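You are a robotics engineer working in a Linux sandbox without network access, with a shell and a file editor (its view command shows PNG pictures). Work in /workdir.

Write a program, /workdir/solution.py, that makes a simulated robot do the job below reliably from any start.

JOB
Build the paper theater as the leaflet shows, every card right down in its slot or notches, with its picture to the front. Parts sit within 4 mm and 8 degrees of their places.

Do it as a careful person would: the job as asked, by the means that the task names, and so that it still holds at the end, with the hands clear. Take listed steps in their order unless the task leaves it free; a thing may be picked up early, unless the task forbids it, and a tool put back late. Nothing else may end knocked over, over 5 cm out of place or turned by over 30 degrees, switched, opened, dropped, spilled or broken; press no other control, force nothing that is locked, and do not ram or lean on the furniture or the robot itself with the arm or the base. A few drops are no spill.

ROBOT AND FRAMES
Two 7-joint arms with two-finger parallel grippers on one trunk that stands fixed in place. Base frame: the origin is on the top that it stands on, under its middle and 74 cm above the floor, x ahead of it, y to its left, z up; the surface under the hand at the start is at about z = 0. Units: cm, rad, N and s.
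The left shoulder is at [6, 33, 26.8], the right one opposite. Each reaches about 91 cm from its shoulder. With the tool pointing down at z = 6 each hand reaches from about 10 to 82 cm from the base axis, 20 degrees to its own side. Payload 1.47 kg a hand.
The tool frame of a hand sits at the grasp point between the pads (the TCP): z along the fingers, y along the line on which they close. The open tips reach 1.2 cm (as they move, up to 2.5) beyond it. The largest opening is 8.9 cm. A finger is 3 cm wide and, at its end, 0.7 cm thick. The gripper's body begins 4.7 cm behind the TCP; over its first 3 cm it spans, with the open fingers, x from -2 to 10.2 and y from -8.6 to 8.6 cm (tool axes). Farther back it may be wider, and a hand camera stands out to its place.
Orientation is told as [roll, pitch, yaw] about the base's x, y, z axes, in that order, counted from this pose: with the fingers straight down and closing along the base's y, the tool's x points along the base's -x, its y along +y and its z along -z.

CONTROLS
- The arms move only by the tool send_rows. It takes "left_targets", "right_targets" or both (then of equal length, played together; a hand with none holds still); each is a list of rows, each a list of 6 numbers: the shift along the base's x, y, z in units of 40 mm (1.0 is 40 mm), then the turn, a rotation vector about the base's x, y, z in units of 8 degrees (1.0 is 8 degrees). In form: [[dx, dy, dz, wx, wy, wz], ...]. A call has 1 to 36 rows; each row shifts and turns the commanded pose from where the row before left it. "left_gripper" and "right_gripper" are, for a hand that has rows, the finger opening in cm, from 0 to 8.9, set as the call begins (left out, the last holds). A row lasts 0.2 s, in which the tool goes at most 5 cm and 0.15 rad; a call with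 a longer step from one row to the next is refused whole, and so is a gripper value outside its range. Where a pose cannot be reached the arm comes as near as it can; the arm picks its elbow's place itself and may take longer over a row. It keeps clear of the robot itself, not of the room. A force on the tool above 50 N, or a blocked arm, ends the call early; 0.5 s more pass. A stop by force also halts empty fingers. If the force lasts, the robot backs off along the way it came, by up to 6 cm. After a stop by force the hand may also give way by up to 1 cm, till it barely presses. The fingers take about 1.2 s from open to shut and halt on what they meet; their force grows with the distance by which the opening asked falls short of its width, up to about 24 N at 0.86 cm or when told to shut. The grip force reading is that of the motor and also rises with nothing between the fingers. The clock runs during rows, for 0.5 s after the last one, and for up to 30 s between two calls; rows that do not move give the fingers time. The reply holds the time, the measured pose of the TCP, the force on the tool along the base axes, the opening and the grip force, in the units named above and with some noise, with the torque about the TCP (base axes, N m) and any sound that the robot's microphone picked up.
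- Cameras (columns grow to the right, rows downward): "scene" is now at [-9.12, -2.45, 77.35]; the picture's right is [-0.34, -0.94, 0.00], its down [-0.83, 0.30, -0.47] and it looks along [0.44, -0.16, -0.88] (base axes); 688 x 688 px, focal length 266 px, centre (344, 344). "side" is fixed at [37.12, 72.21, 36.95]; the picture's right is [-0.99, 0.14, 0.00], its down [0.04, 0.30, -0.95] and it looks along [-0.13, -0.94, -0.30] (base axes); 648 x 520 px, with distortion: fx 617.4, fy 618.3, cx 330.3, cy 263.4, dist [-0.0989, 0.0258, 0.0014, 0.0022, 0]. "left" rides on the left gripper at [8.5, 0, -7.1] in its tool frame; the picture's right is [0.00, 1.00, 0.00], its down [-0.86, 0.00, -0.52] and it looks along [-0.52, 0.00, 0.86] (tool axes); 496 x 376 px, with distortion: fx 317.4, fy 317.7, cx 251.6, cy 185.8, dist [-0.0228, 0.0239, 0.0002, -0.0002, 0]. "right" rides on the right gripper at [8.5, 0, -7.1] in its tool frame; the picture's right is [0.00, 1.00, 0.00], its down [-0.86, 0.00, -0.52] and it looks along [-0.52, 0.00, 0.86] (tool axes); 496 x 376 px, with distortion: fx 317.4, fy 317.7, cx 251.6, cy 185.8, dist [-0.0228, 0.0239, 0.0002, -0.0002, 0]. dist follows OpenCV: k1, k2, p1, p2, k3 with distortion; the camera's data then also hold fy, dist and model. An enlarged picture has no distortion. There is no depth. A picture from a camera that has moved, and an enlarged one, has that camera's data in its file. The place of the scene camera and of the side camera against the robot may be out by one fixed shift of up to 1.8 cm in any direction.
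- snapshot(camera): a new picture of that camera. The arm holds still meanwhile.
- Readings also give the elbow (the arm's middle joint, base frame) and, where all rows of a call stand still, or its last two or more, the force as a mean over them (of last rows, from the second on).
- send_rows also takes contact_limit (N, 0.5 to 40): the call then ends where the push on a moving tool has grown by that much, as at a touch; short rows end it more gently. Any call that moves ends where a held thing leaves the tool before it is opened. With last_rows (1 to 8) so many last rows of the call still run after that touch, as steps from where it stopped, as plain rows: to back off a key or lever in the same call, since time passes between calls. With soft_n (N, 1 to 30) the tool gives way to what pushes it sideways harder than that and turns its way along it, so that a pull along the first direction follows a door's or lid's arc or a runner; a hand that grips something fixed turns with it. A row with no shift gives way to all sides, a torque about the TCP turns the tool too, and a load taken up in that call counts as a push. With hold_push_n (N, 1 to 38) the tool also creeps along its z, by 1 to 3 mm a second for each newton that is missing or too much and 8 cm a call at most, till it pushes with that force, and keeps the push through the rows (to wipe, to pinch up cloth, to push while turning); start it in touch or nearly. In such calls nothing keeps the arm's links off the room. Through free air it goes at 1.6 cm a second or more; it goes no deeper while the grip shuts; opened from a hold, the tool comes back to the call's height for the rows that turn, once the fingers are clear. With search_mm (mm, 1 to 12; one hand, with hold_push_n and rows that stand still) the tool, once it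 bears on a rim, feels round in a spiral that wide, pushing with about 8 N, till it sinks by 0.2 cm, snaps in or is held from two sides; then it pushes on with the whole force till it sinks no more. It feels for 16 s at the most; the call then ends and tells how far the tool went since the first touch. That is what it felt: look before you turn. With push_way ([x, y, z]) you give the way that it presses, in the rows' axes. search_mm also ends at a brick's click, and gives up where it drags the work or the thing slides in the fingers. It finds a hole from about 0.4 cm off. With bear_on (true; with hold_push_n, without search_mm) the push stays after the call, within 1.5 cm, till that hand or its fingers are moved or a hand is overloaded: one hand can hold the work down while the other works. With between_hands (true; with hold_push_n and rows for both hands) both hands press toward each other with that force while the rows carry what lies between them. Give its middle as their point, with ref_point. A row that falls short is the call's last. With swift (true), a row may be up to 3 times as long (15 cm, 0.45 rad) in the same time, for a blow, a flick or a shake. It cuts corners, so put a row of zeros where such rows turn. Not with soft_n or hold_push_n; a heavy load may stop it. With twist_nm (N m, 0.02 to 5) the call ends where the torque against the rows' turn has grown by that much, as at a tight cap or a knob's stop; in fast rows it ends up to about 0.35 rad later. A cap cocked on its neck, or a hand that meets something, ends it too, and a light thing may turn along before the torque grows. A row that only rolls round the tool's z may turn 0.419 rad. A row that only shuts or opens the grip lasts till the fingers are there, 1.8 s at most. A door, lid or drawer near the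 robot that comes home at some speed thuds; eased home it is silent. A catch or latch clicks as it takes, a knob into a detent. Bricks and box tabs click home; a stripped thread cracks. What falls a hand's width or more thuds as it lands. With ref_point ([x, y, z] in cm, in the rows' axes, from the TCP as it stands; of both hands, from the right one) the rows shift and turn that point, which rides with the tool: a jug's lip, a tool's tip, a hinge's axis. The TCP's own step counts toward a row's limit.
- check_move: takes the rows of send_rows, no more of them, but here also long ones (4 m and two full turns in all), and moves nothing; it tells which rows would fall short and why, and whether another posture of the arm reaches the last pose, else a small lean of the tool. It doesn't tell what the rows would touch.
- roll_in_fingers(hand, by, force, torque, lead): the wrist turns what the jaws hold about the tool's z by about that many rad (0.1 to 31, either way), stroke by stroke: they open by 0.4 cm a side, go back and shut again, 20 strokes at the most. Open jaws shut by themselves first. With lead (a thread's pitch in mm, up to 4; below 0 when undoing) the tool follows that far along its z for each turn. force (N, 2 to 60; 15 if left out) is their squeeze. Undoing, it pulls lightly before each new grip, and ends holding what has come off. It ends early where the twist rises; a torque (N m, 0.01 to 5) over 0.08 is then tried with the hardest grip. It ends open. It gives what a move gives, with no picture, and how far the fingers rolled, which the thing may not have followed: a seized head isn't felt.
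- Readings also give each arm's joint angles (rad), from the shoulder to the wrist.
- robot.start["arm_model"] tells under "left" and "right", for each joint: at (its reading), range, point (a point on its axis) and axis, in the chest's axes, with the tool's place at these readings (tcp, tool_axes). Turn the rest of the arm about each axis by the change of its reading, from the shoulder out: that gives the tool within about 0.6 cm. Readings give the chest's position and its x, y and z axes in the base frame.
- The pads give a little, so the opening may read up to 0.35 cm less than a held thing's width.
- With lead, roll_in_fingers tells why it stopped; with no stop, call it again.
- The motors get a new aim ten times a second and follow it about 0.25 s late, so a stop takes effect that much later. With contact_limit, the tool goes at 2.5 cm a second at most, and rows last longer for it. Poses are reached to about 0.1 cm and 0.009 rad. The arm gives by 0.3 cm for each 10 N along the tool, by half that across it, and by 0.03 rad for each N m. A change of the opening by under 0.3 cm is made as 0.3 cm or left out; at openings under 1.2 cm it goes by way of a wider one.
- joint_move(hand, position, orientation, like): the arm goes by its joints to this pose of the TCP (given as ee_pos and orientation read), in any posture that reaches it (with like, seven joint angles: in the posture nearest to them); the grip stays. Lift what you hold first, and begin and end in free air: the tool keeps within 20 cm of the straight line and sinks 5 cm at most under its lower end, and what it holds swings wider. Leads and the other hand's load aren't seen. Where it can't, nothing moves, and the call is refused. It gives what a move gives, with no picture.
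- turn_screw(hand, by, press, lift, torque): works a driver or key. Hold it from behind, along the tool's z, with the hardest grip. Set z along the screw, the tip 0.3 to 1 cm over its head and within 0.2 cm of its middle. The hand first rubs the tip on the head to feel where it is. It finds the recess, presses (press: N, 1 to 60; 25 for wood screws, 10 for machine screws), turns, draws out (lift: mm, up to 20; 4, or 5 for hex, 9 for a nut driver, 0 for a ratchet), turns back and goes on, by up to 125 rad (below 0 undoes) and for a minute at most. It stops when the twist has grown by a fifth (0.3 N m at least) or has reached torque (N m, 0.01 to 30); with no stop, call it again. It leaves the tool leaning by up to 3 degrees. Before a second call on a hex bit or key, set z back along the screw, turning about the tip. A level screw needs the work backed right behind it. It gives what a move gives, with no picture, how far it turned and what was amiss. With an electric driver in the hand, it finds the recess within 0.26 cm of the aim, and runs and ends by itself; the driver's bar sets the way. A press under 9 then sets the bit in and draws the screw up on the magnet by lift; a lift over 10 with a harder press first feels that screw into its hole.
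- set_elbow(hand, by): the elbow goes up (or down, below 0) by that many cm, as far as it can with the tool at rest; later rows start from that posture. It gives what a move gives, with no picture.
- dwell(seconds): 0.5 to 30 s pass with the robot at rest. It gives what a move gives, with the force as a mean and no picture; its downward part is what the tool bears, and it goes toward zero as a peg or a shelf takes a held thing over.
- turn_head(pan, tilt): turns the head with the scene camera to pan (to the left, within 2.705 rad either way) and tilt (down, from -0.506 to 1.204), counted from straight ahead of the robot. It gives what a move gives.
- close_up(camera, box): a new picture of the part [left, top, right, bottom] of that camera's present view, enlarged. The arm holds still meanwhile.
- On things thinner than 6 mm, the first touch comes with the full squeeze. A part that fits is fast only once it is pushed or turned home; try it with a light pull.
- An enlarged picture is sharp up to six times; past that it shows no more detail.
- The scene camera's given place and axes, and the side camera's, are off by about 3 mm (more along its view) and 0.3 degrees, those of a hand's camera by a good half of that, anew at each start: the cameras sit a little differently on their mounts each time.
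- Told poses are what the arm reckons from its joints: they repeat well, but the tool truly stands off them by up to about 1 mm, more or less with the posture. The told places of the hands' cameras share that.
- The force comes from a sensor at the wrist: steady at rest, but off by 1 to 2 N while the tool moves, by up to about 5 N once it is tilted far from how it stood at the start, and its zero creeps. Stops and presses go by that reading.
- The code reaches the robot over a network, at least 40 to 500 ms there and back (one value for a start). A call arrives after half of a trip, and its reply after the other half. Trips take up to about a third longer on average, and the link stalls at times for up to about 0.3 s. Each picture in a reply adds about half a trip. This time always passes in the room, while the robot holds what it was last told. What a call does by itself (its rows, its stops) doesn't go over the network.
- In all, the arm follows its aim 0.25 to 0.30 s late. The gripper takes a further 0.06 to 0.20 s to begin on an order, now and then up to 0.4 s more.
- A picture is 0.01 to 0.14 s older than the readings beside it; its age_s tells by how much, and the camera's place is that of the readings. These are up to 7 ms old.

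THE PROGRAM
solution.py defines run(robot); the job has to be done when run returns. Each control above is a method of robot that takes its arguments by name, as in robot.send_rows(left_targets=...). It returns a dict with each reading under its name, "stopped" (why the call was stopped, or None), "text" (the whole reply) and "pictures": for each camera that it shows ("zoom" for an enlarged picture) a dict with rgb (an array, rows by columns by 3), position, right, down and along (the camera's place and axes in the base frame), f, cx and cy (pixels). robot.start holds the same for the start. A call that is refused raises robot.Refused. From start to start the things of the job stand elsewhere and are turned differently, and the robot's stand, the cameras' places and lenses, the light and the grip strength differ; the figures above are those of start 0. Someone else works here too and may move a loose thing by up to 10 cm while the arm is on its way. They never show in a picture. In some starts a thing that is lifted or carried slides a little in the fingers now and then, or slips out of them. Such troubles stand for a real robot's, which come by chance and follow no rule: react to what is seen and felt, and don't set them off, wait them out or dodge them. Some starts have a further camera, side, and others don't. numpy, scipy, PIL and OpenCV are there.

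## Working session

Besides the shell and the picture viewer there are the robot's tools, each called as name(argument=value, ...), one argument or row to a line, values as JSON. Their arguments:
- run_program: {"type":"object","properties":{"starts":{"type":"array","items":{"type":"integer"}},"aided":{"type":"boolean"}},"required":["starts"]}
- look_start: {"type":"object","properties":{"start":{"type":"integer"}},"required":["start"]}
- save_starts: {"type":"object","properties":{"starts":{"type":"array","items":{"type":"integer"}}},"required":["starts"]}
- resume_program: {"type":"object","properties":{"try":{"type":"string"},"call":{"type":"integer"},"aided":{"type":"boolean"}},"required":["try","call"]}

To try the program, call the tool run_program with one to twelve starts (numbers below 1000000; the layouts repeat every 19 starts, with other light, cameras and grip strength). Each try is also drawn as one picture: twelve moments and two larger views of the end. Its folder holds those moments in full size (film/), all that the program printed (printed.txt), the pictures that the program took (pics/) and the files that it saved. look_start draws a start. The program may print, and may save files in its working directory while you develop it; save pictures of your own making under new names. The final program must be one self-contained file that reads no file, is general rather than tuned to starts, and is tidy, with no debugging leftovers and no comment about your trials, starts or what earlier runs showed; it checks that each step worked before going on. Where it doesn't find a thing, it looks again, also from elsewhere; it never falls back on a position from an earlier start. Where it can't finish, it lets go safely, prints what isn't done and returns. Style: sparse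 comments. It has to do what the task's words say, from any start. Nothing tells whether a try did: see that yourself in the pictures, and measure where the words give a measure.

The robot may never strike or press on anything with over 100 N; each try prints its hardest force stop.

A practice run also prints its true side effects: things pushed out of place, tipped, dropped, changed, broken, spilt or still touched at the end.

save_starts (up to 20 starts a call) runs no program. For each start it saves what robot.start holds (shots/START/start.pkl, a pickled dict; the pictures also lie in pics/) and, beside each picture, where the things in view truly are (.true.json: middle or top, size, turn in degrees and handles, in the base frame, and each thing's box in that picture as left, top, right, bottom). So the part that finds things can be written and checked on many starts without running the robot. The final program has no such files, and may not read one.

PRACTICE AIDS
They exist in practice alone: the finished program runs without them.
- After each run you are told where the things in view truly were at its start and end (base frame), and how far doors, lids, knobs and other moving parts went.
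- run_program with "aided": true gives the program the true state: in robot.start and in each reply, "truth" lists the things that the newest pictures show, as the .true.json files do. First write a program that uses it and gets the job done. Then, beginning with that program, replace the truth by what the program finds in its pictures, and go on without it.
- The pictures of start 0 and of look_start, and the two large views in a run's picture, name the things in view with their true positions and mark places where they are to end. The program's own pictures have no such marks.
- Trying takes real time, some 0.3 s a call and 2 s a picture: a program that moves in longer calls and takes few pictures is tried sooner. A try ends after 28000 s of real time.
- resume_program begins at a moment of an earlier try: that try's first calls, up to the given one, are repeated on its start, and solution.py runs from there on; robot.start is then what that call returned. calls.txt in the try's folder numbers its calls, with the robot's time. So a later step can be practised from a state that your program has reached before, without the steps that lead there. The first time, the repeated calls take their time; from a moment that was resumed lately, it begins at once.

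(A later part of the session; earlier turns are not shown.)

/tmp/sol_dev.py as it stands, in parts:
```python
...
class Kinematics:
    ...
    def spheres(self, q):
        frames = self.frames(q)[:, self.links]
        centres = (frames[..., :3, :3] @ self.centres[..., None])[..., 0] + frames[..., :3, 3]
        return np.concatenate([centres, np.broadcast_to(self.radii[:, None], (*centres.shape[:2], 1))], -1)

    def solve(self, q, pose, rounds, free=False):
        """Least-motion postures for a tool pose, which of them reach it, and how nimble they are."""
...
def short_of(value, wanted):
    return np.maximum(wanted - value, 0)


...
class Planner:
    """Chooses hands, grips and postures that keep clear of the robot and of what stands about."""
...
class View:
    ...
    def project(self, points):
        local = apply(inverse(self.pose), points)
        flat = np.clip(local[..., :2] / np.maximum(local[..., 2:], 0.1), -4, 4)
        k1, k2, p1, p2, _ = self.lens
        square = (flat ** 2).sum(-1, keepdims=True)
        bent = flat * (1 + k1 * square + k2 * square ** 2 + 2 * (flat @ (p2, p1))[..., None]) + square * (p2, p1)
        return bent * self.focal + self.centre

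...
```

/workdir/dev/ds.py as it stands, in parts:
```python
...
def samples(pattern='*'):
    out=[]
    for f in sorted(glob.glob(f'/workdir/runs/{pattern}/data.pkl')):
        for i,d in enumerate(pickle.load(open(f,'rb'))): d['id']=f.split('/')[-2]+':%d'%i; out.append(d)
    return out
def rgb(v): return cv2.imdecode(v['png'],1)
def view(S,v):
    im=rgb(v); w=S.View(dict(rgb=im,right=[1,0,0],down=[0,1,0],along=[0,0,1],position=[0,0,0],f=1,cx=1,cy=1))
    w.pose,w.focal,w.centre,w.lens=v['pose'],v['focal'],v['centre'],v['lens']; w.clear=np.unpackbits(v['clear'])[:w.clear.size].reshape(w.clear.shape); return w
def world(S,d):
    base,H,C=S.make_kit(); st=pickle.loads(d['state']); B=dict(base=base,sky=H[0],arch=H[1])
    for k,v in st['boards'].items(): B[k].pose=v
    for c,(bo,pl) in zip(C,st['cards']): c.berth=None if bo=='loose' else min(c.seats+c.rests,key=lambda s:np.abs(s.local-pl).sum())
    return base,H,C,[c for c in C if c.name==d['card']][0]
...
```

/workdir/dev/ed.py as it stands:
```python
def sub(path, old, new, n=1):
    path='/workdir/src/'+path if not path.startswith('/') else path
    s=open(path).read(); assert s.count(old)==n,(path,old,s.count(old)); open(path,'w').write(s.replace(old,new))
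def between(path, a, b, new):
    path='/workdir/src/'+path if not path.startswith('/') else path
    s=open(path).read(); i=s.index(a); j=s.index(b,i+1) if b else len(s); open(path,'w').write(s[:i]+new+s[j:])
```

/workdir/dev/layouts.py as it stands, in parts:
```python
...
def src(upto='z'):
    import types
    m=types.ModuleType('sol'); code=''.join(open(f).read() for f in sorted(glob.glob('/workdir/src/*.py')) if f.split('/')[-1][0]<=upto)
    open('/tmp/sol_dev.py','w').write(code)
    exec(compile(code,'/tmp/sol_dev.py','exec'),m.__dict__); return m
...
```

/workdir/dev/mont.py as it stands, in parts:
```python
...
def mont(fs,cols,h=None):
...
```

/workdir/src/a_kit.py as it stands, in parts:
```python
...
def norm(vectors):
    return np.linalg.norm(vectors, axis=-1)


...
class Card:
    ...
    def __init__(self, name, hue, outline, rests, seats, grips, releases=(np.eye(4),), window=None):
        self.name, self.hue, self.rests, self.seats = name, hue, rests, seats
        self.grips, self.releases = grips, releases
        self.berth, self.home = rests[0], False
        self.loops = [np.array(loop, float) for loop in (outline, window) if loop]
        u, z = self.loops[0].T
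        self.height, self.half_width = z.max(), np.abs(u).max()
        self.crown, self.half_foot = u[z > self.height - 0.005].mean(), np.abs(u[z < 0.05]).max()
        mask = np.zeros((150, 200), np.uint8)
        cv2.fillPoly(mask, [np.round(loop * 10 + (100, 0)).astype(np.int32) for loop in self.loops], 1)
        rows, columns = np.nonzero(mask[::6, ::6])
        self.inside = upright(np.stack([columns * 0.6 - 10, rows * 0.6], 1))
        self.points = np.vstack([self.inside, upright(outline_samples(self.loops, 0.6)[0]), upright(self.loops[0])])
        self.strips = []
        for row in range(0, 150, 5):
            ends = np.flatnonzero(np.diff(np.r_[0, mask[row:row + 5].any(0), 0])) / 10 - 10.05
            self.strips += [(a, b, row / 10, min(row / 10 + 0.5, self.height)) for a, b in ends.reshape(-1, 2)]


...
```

View /tmp/m.png

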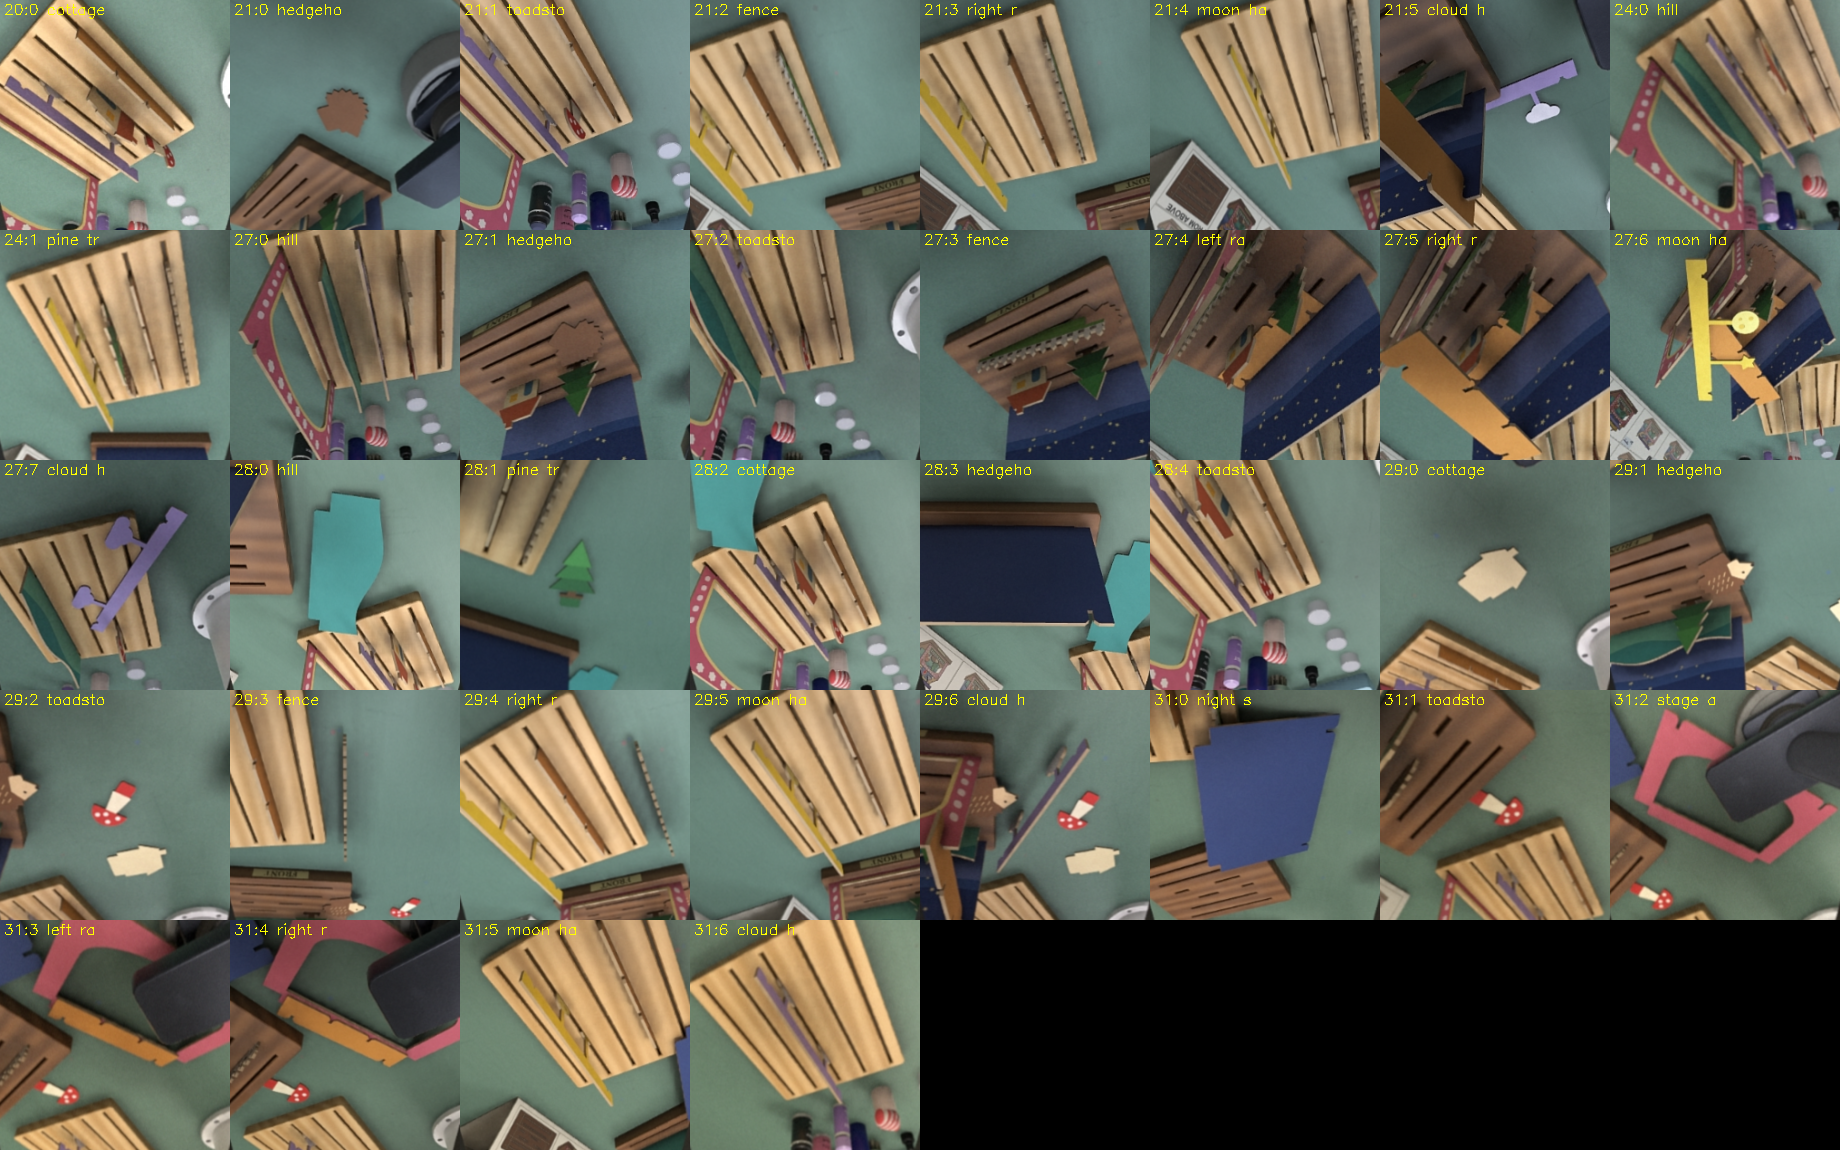

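```bash
cd /workdir && export OMP_NUM_THREADS=1 OPENBLAS_NUM_THREADS=1 && python3 - <<'E'
import sys; sys.path.insert(0,'dev')
from ed import *
sub('a_kit.py','''        mask = np.zeros((150, 200), np.uint8)
''','''        self.mask = mask = np.zeros((150, 200), np.uint8)
''')
E
cat > src/c_vision2.py <<'E'


# ---------------------------------------------------------------- finding a fallen card

TABLE_KIND, HIDING_KIND = 0, 4


def sight_lines(view):
    """Unit vectors along every second pixel's line of sight."""
    rows, columns = np.mgrid[:view.rgb.shape[0]:2, :view.rgb.shape[1]:2]
    flat = (np.stack([columns, rows], -1) - view.centre) / view.focal
    flat = cv2.undistortPoints(flat.reshape(-1, 1, 2), np.eye(3), np.array(view.lens, float)).reshape(flat.shape)
    lines = np.insert(flat, 2, 1, axis=-1) @ view.pose[:3, :3].T
    return (lines / norm(lines)[..., None]).astype(np.float32)


def expected_scene(view, boards, cards, spheres):
    """How far each line of sight goes among the known things, and on what kind of thing it ends."""
    lines, eye = sight_lines(view), view.pose[:3, 3]
    hits = [(TABLE_KIND, -eye[2] / np.minimum(lines[..., 2], -1e-3))]
    for kind, board in enumerate(boards, 1):
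        local = lines @ board.pose[:3, :3] + 1e-9
        ends = (np.array([(-board.half_size[0], -board.half_size[1], 0), (*board.half_size, board.top)])
                - view.eye(board.pose))[:, None, None] / local
        near, far = ends.min(0).max(-1), ends.max(0).min(-1)
        hits.append((kind, np.where(near < far, near, np.inf)))
    for card, pose in cards:
        local, origin = lines @ pose[:3, :3] + 1e-9, view.eye(pose)
        widened = cv2.dilate(np.pad(card.mask, 5), np.ones((5, 5)))
        for side in (-0.3, -0.1, 0.1, 0.3):
            reach = (side - origin[1]) / local[..., 1]
            pixels = ((origin + reach[..., None] * local)[..., ::2] * 10 + (105, 5)).astype(np.float32)
            hits.append((HIDING_KIND, np.where(cv2.remap(widened, pixels, None, cv2.INTER_NEAREST) & (reach > 0), reach, np.inf)))
    for *centre, radius in spheres:
        along = lines @ (centre - eye)
        inside = radius ** 2 + along ** 2 - norm(centre - eye) ** 2
        hits.append((HIDING_KIND, np.where((inside > 0) & (along > 0), along - np.sqrt(np.abs(inside)), np.inf)))
    depth, kinds = np.full(lines.shape[:2], np.inf, np.float32), np.zeros(lines.shape[:2], np.uint8)
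    for kind, reach in hits + [(HIDING_KIND, np.where(view.clear[::2, ::2], np.inf, 0))]:
        kinds[reach < depth] = kind
        depth = np.minimum(depth, reach, dtype=np.float32)
    return depth, kinds


def strangeness(view, kinds, near):
    """From -1 where a picture shows the table's or a board's own colour to 1 where it does not; 0 if unknown."""
    colours = np.log(cv2.GaussianBlur(view.rgb, (0, 0), 0.8)[::2, ::2] + 8)
    shade = colours.mean(-1)
    tint = colours - shade[..., None]
    strange = np.zeros(kinds.shape, np.float32)
    least = np.ones(kinds.shape, np.float32)
    for kind in range(HIDING_KIND):
        region = (kinds == kind).astype(np.uint8)
        sample = (cv2.erode(region, np.ones((3, 3))) > 0) & near
        if sample.sum() < 80:
            continue
        light = shade - np.median(shade[sample])
        usual = np.median(tint[sample], axis=0) + 0 * tint
        terms = np.stack([np.ones_like(light), np.clip(light, -1.2, 0.3)], -1)
        for _ in range(3):
            off = norm(tint - usual)
            alike = sample & (off < 2.5 * np.median(off[sample]))
            usual = terms @ np.linalg.solve(terms[alike].T @ terms[alike] + np.diag([0, 3.0]), terms[alike].T @ tint[alike])
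        off = norm(tint - usual)
        spread = 3 * np.median(off[sample]) + 0.02 + 0.08 * short_of(light, -0.3)
        odd = np.clip(off / spread - 1.2, -0.6, 0.6) / 0.6
        around = cv2.dilate(region, np.ones((5, 5))) > 0
        least[around] = np.minimum(least, odd)[around]
        strange[region > 0] = 1
    return strange * least
E
cat > dev/t_fg.py <<'E'
import sys,time; sys.path.insert(0,'/workdir/dev')
from ds import *
S=src('d'); D={d['id'][9:]:d for d in samples('01[78]*')}
ims=[]
for key in sys.argv[1:]:
    d=D[key]; base,H,C,card=world(S,d); P=S.Planner(d['start'],base,C)
    sph=np.vstack([S.MAST_SPHERES]+[P.arms[h].spheres(d['joints'][h][None])[0][:3] for h in S.HANDS])
    c=np.array(d['truth']['centre'])
    for v in d['views'][1:6]:
        w=view(S,v); t=time.time()
        s2=sph if 'k' in v else np.vstack([sph]+[P.arms[h].spheres(d['joints'][h][None])[0] for h in S.HANDS])
        depth,kinds=S.expected_scene(w,[base,*H],[(k,k.berth.pose) for k in C if k.berth],s2)
        pts=w.pose[:3,3]+S.sight_lines(w)*depth[...,None]; near=S.norm(pts[...,:2]-d['at'][:2])<26
        F=S.strangeness(w,kinds,near)
        im=w.rgb[::2,::2,::-1]; g=np.stack([np.clip(-F,0,1)*90+60*(F==0),60*(F==0)+np.clip(F,0,1)*255,60*(F==0)+np.clip(F,0,1)*255],-1)
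        p=w.project(c)/2; r=int(7.5*w.focal[0]/S.norm(w.pose[:3,3]-c))
        ims+=[cv2.resize(cv2.getRectSubPix(a.astype(np.uint8),(2*r,2*r),tuple(map(float,p))),(185,185),interpolation=cv2.INTER_NEAREST) for a in (im,g)]
print(time.time()-t); cv2.imwrite('/tmp/m.png',mont(ims,10))
E
python3 dev/t_fg.py 20:0 27:1 28:1 21:2 3:2 3:1 24:1
```

```text
0.09222602844238281
```

View /tmp/m.png

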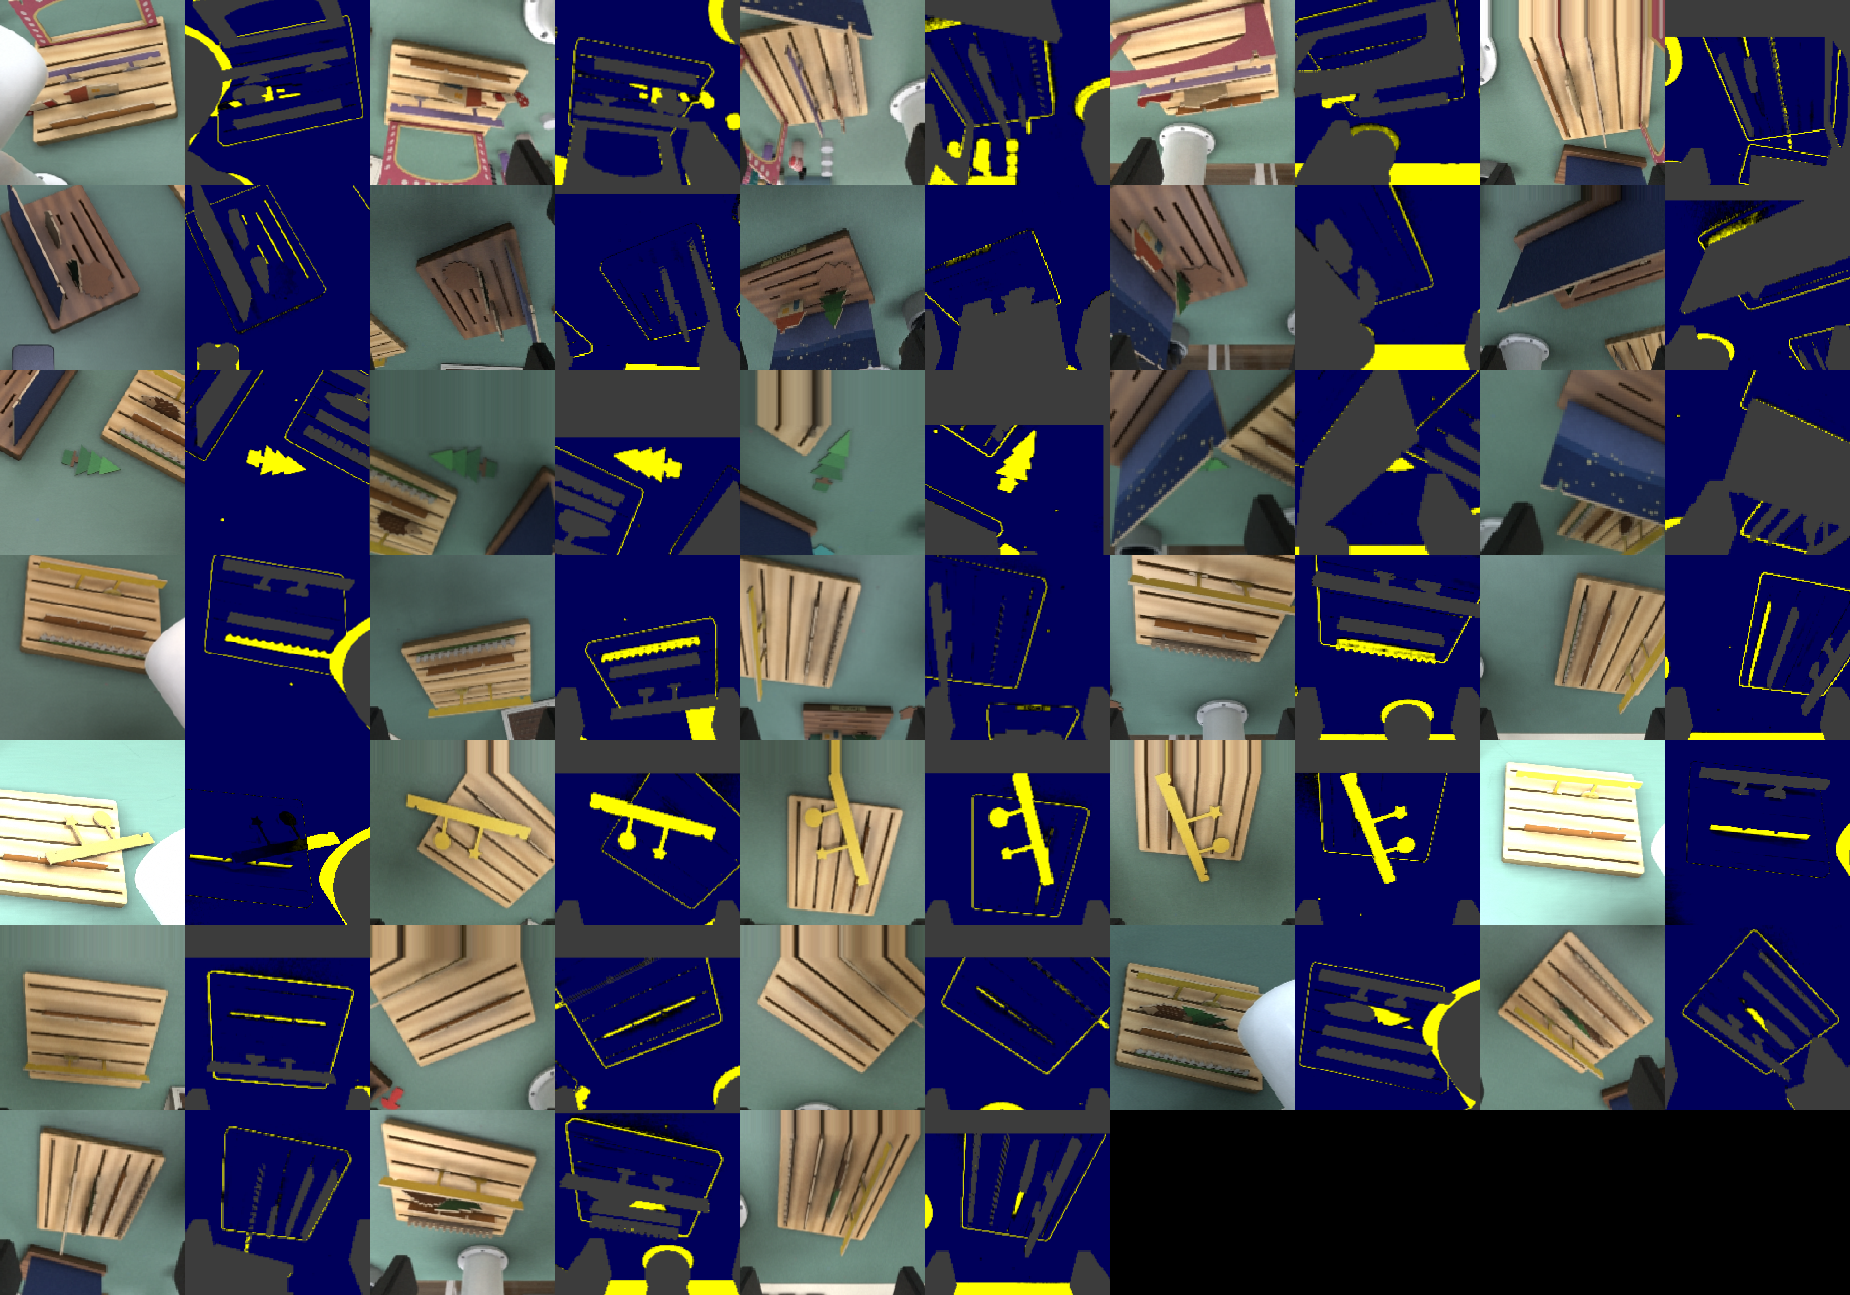

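```bash
cd /workdir && wc -l src/*.py && cat src/a_kit.py
```

```text
  286 src/a_kit.py
  325 src/b_arm.py
  267 src/c_vision.py
   70 src/c_vision2.py
  107 src/d_rig.py
  413 src/e_job.py
 1468 total
"""Builds the paper theater card by card, in the leaflet's order.

Lengths are in cm, angles in rad, poses are 4 x 4 matrices in the robot's base frame.
A card's or board's own frame has x to the right (seen from the front), y to the back
and z up, with the origin under its middle.
"""
import contextlib
import copy
import math
from collections import namedtuple

import cv2
import numpy as np
from scipy.ndimage import gaussian_filter1d, maximum_filter1d
from scipy.spatial.transform import Rotation

HANDS = ("left", "right")
deg = math.radians


class Trouble(Exception):
    """A step did not work out."""


class OutOfReach(Trouble):
    """An arm cannot get to a pose."""


class Moved(Trouble):
    """A board is not where it was last seen."""

    def __init__(self, board):
        super().__init__(f"the {board.name} is not where it was")
        self.board = board


# ---------------------------------------------------------------- geometry

def shift(x=0.0, y=0.0, z=0.0):
    pose = np.eye(4)
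    pose[:3, 3] = x, y, z
    return pose


def turn(x=0.0, y=0.0, z=0.0):
    pose = np.eye(4)
    pose[:3, :3] = cv2.Rodrigues(np.array([x, y, z], float))[0]
    return pose


def nudge(move):
    return shift(*move[:3]) @ turn(*move[3:])


def planar(x, y, yaw):
    return shift(x, y) @ turn(z=yaw)


def yaw_of(pose):
    return math.atan2(pose[1, 0], pose[0, 0])


def levelled(pose):
    return planar(*pose[:2, 3], yaw_of(pose))


def wrap(angle):
    return (angle + np.pi) % (2 * np.pi) - np.pi


def apply(pose, points):
    return np.asarray(points, float) @ pose[:3, :3].T + pose[:3, 3]


def inverse(pose):
    return np.linalg.inv(pose)


def rotvec(matrix):
    return Rotation.from_matrix(matrix[..., :3, :3]).as_rotvec()


def norm(vectors):
    return np.linalg.norm(vectors, axis=-1)


def upright(outline, y=0.0):
    outline = np.asarray(outline, float)
    return np.insert(outline, 1, y, axis=-1)


def corners(box):
    return np.array([[x, y, z] for x in box[0:2] for y in box[2:4] for z in box[4:6]])


# ---------------------------------------------------------------- the kit

HALF_THICK = 0.15
TAB = 1.5


def mirrored(half):
    return half + [(-u, z) for u, z in half[::-1] if u]


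def tab(half_width):
    return [(half_width - 0.2, 0), (half_width, 0.2), (half_width, TAB)]


def notch(u, edge, depth, funnel):
    """A funnelled notch, counter-clockwise; depth is below 0 in a top edge."""
    way = np.sign(depth)
    side = [(0.18 + funnel, edge), (0.18, edge + way * funnel), (0.18, edge + depth)]
    return [(u - way * du, z) for du, z in side] + [(u + way * du, z) for du, z in side[::-1]]


def arc(u, z, a, b, start, end, count):
    return [(u + a * math.cos(t), z + b * math.sin(t))
            for t in np.radians(np.linspace(start, end, count))]


def tall_outline(half_tab):
    return mirrored(tab(half_tab) + [(9.5, TAB), (9.5, 14)] + notch(8, 14, -1.2, 0.3))


def hill_outline():
    crest = [(u, 6.7 + 0.8 * math.sin(math.pi * (u + 1.4) / 7.6)) for u in np.linspace(8.8, -8.8, 17)]
    foot = tab(7) + [(8.8, TAB)]
    return foot + crest + [(-u, z) for u, z in foot[::-1]]


def fence_outline():
    half = tab(6) + [(8, TAB), (8, 2.1)]
    for u in np.arange(7.5, 0, -1.25):
        half += [(u + 0.31, 2.1), (u + 0.31, 3.3), (u, 3.7), (u - 0.31, 3.3), (u - 0.31, 2.1)]
    return mirrored(half + [(0.31, 2.1), (0.31, 3.3), (0, 3.7)])


def hanger_outline(bar, ornaments):
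    below = []
    for u, shape in ornaments:
        below += [(u - 0.25, bar)] + [(u + du, z) for du, z in shape] + [(u + 0.25, bar)]
    return (notch(-8, bar, 0.5, 0.3) + below + notch(8, bar, 0.5, 0.3)
            + [(9.5, bar), (9.5, bar + 1.8), (-9.5, bar + 1.8), (-9.5, bar)])


ARCH_WINDOW = arc(0, 9.2, 7.4, 3.05, 180, 0, 15) + [(7.4, 2.35), (-7.4, 2.35)]
STAR = [(-0.25, 1.7), (-0.35, 1.5), (-1.14, 1.37), (-0.63, 0.77), (-0.7, 0), (0, 0.3),
        (0.7, 0), (0.63, 0.77), (1.14, 1.37), (0.35, 1.5), (0.25, 1.7)]
MOON = arc(0, 1.4, 1.4, 1.4, 100, 440, 18)
CLOUD = (arc(0, 1.2, 1.1, 1.1, 103, 160, 4) + arc(-1.1, 0.8, 0.8, 0.8, 90, 270, 7)
         + arc(1.2, 0.7, 0.7, 0.7, -90, 90, 7) + arc(0, 1.2, 1.1, 1.1, 12, 77, 4))
PINE = mirrored(tab(1.2) + [(1.4, TAB), (1.4, 1.9), (0.5, 1.9), (0.5, 2.5), (2.7, 2.5), (1.4, 4.3),
                            (2.2, 4.3), (1.03, 6.1), (1.6, 6.1), (0, 9.3)])
COTTAGE = mirrored(tab(2) + [(2.5, TAB), (2.5, 4.5), (3.1, 4.5), (1.9, 6.9)])
COTTAGE[7:7] = [(1.5, 6.9), (1.5, 7.7), (0.85, 7.7), (0.85, 6.9)]
HEDGEHOG = (tab(1.7) + [(2.7, TAB), (3.25, 1.8), (2.95, 2.27), (3.38, 2.72), (2.95, 3.1), (3.25, 3.55),
                        (2.7, 3.77), (2.8, 4.3), (2.2, 4.4), (2.2, 4.95), (1.3, 5.2), (0.3, 5.4),
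                        (-0.7, 5.1), (-1.7, 4.3), (-3.6, 3.25), (-3.6, 2.95), (-2.4, 2.1), (-2.4, TAB)]
            + [(-u, z) for u, z in tab(1.7)[::-1]])
TOADSTOOL = mirrored(tab(0.9) + [(1.1, TAB), (0.65, 4.1)] + arc(0, 4.1, 2.1, 2.2, 0, 82, 7))
RAIL = mirrored(notch(6, 0, 1.0, 0.4) + [(7.5, 0), (7.5, 3.4)] + notch(2.4, 3.4, -0.9, 0.28))

Grip = namedtuple("Grip", "u z lean cost")


class Board:
    """The theater's base or a card holder: a slotted block; a slot is (u, v, half length)."""

    def __init__(self, name, half_depth, top, slots):
        self.name = name
        self.half_size = (10.5, half_depth)
        self.top = top
        self.slots = slots
        self.pose = None
        self.just_found = False


class Berth:
    """Where a card stands on a board, and how deep it goes in there."""

    def __init__(self, board, local, depth):
        self.board, self.local, self.depth = board, local, depth
        self.is_slot = local[2, 3] < board.top

    @property
    def pose(self):
        return self.board.pose @ self.local


class Card:
    """A part of the kit: its shape, its berths in the holders and in the theater, and where it is now."""

    def __init__(self, name, hue, outline, rests, seats, grips, releases=(np.eye(4),), window=None):
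        self.name, self.hue, self.rests, self.seats = name, hue, rests, seats
        self.grips, self.releases = grips, releases
        self.berth, self.home = rests[0], False
        self.loops = [np.array(loop, float) for loop in (outline, window) if loop]
        u, z = self.loops[0].T
        self.height, self.half_width = z.max(), np.abs(u).max()
        self.crown, self.half_foot = u[z > self.height - 0.005].mean(), np.abs(u[z < 0.05]).max()
        self.mask = mask = np.zeros((150, 200), np.uint8)
        cv2.fillPoly(mask, [np.round(loop * 10 + (100, 0)).astype(np.int32) for loop in self.loops], 1)
        rows, columns = np.nonzero(mask[::6, ::6])
        self.inside = upright(np.stack([columns * 0.6 - 10, rows * 0.6], 1))
        self.points = np.vstack([self.inside, upright(outline_samples(self.loops, 0.6)[0]), upright(self.loops[0])])
        self.strips = []
        for row in range(0, 150, 5):
            ends = np.flatnonzero(np.diff(np.r_[0, mask[row:row + 5].any(0), 0])) / 10 - 10.05
            self.strips += [(a, b, row / 10, min(row / 10 + 0.5, self.height)) for a, b in ends.reshape(-1, 2)]


def outline_samples(loops, step, margin=0.0):
    """Evenly spread points on counter-clockwise loops, and the outward normals there."""
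    points, normals = [], []
    for loop in loops:
        loop = np.asarray(loop, float)
        for a, b in zip(loop, np.roll(loop, -1, 0)):
            length = norm(b - a)
            if length > 2 * margin + 0.05:
                along = (b - a) / length
                count = max(1, round((length - 2 * margin) / step))
                for s in margin + (np.arange(count) + 0.5) * (length - 2 * margin) / count:
                    points.append(a + s * along)
                    normals.append((along[1], -along[0]))
    return np.array(points), np.array(normals)


def top_grips(z, places=(0,), lowest=0.0, cost=0.0):
    """Finger tips at height z of the card, upright or leaning in the card's plane."""
    return [Grip(u - 0.8 * math.sin(lean), max(z, lowest + 1.55 * abs(math.sin(lean))), lean,
                 cost + 0.25 * abs(u - places[0]) + 2.7 * abs(lean))
            for u in places for lean in np.radians([0, 15, -15, 28, -28, 40, -40])]


def end_grips(height_left, height_right):
    """Leaning grips at a card's ends, which keep the knuckles beside a taller neighbour."""
    return [Grip(side * u, z, side * deg(lean), cost)
            for u, lean, cost in ((8.3, 36, 0), (7.8, 45, 0.5), (8.5, 30, 0.35))
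            for side, z in ((-1, height_left), (1, height_right))]


def part_way(depth, tilt):
    """Where the night sky leaves the knuckles no room, a card is let go part way in, tilted forward."""
    return shift(z=TAB) @ turn(x=deg(tilt)) @ shift(z=-depth)


def make_kit():
    """The base, the two holders, and the cards in the leaflet's order."""
    base = Board("theater base", 7.6, 2.2, [(0, 6, 8.17), (0, 3.6, 7.17), (-4.6, 1.2, 1.37), (3.4, 1.2, 2.17),
                                            (-1.2, -1.2, 1.87), (5.6, -1.2, 1.07), (0, -3.6, 6.17), (0, -6, 7.67)])
    rows = [(0, v, 9.97) for v in (-7.2, -3.6, 0, 3.6, 7.2)]
    one, two = (Board(f"holder of the {tallest}", 8.8, 1.8, rows) for tallest in ("night sky", "stage arch"))

    def packed(holder, u, v):
        return [Berth(holder, shift(u, v, 0.5), 1.3)]

    def slot(u, v):
        return [Berth(base, shift(u, v, 0.7), TAB)]

    def across(u):
        return [Berth(base, shift(u, 0, 12.5) @ turn(z=deg(yaw)), 2.2) for yaw in (90, -90)]

    def hung(v, z):
        return [Berth(base, shift(0, v, z), 1.4)]

    rail_grips = top_grips(1.7, (0, 4.4, -4.4), 1.6)
    return base, (one, two), [
        Card("night sky", 228, tall_outline(8), packed(one, 0, 7.2), slot(0, 6),
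             top_grips(8.8) + top_grips(11.3, cost=4)),
        Card("hill", 165, hill_outline(), packed(two, 0, 3.6) + packed(one, 0, 7.2), slot(0, 3.6),
             end_grips(4.1, 3.7) + top_grips(6.7, (2.4,), cost=1), (np.eye(4), part_way(0.45, 7))),
        Card("pine tree", 125, PINE, packed(one, 5.2, 0), slot(-4.6, 1.2), top_grips(7.5), [part_way(0.8, 2)]),
        Card("cottage", 25, COTTAGE, packed(two, 4, -3.6), slot(3.4, 1.2), top_grips(5.4), [part_way(0.55, 5)]),
        Card("hedgehog", 22, HEDGEHOG, packed(one, -4.2, 0), slot(-1.2, -1.2), top_grips(3.2, (0.5,))),
        Card("toadstool", 10, TOADSTOOL, packed(two, -5, -3.6), slot(5.6, -1.2), top_grips(4.1)),
        Card("fence", 95, fence_outline(), packed(one, 0, -7.2), slot(0, -3.6), top_grips(1.85, (0, 3.75, -3.75), 1.8)),
        Card("stage arch", 345, tall_outline(7.5), packed(two, 0, 7.2), slot(0, -6),
             top_grips(10.3) + top_grips(11.6, cost=4), window=ARCH_WINDOW),
        Card("left rail", 32, RAIL, packed(two, 0, -7.2), across(-8), rail_grips),
        Card("right rail", 32, RAIL, packed(one, 0, -3.6), across(8), rail_grips),
        Card("moon hanger", 48, hanger_outline(5.2, ((-2.6, STAR), (3, MOON))), packed(one, 0, 3.6),
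             hung(2.4, 9.3), top_grips(3.4)),
        Card("cloud hanger", 262, hanger_outline(3.9, ((-4.8, CLOUD), (4.8, CLOUD))), packed(two, 0, 0),
             hung(-2.4, 10.6), top_grips(2.1, lowest=1.8)),
    ]
```

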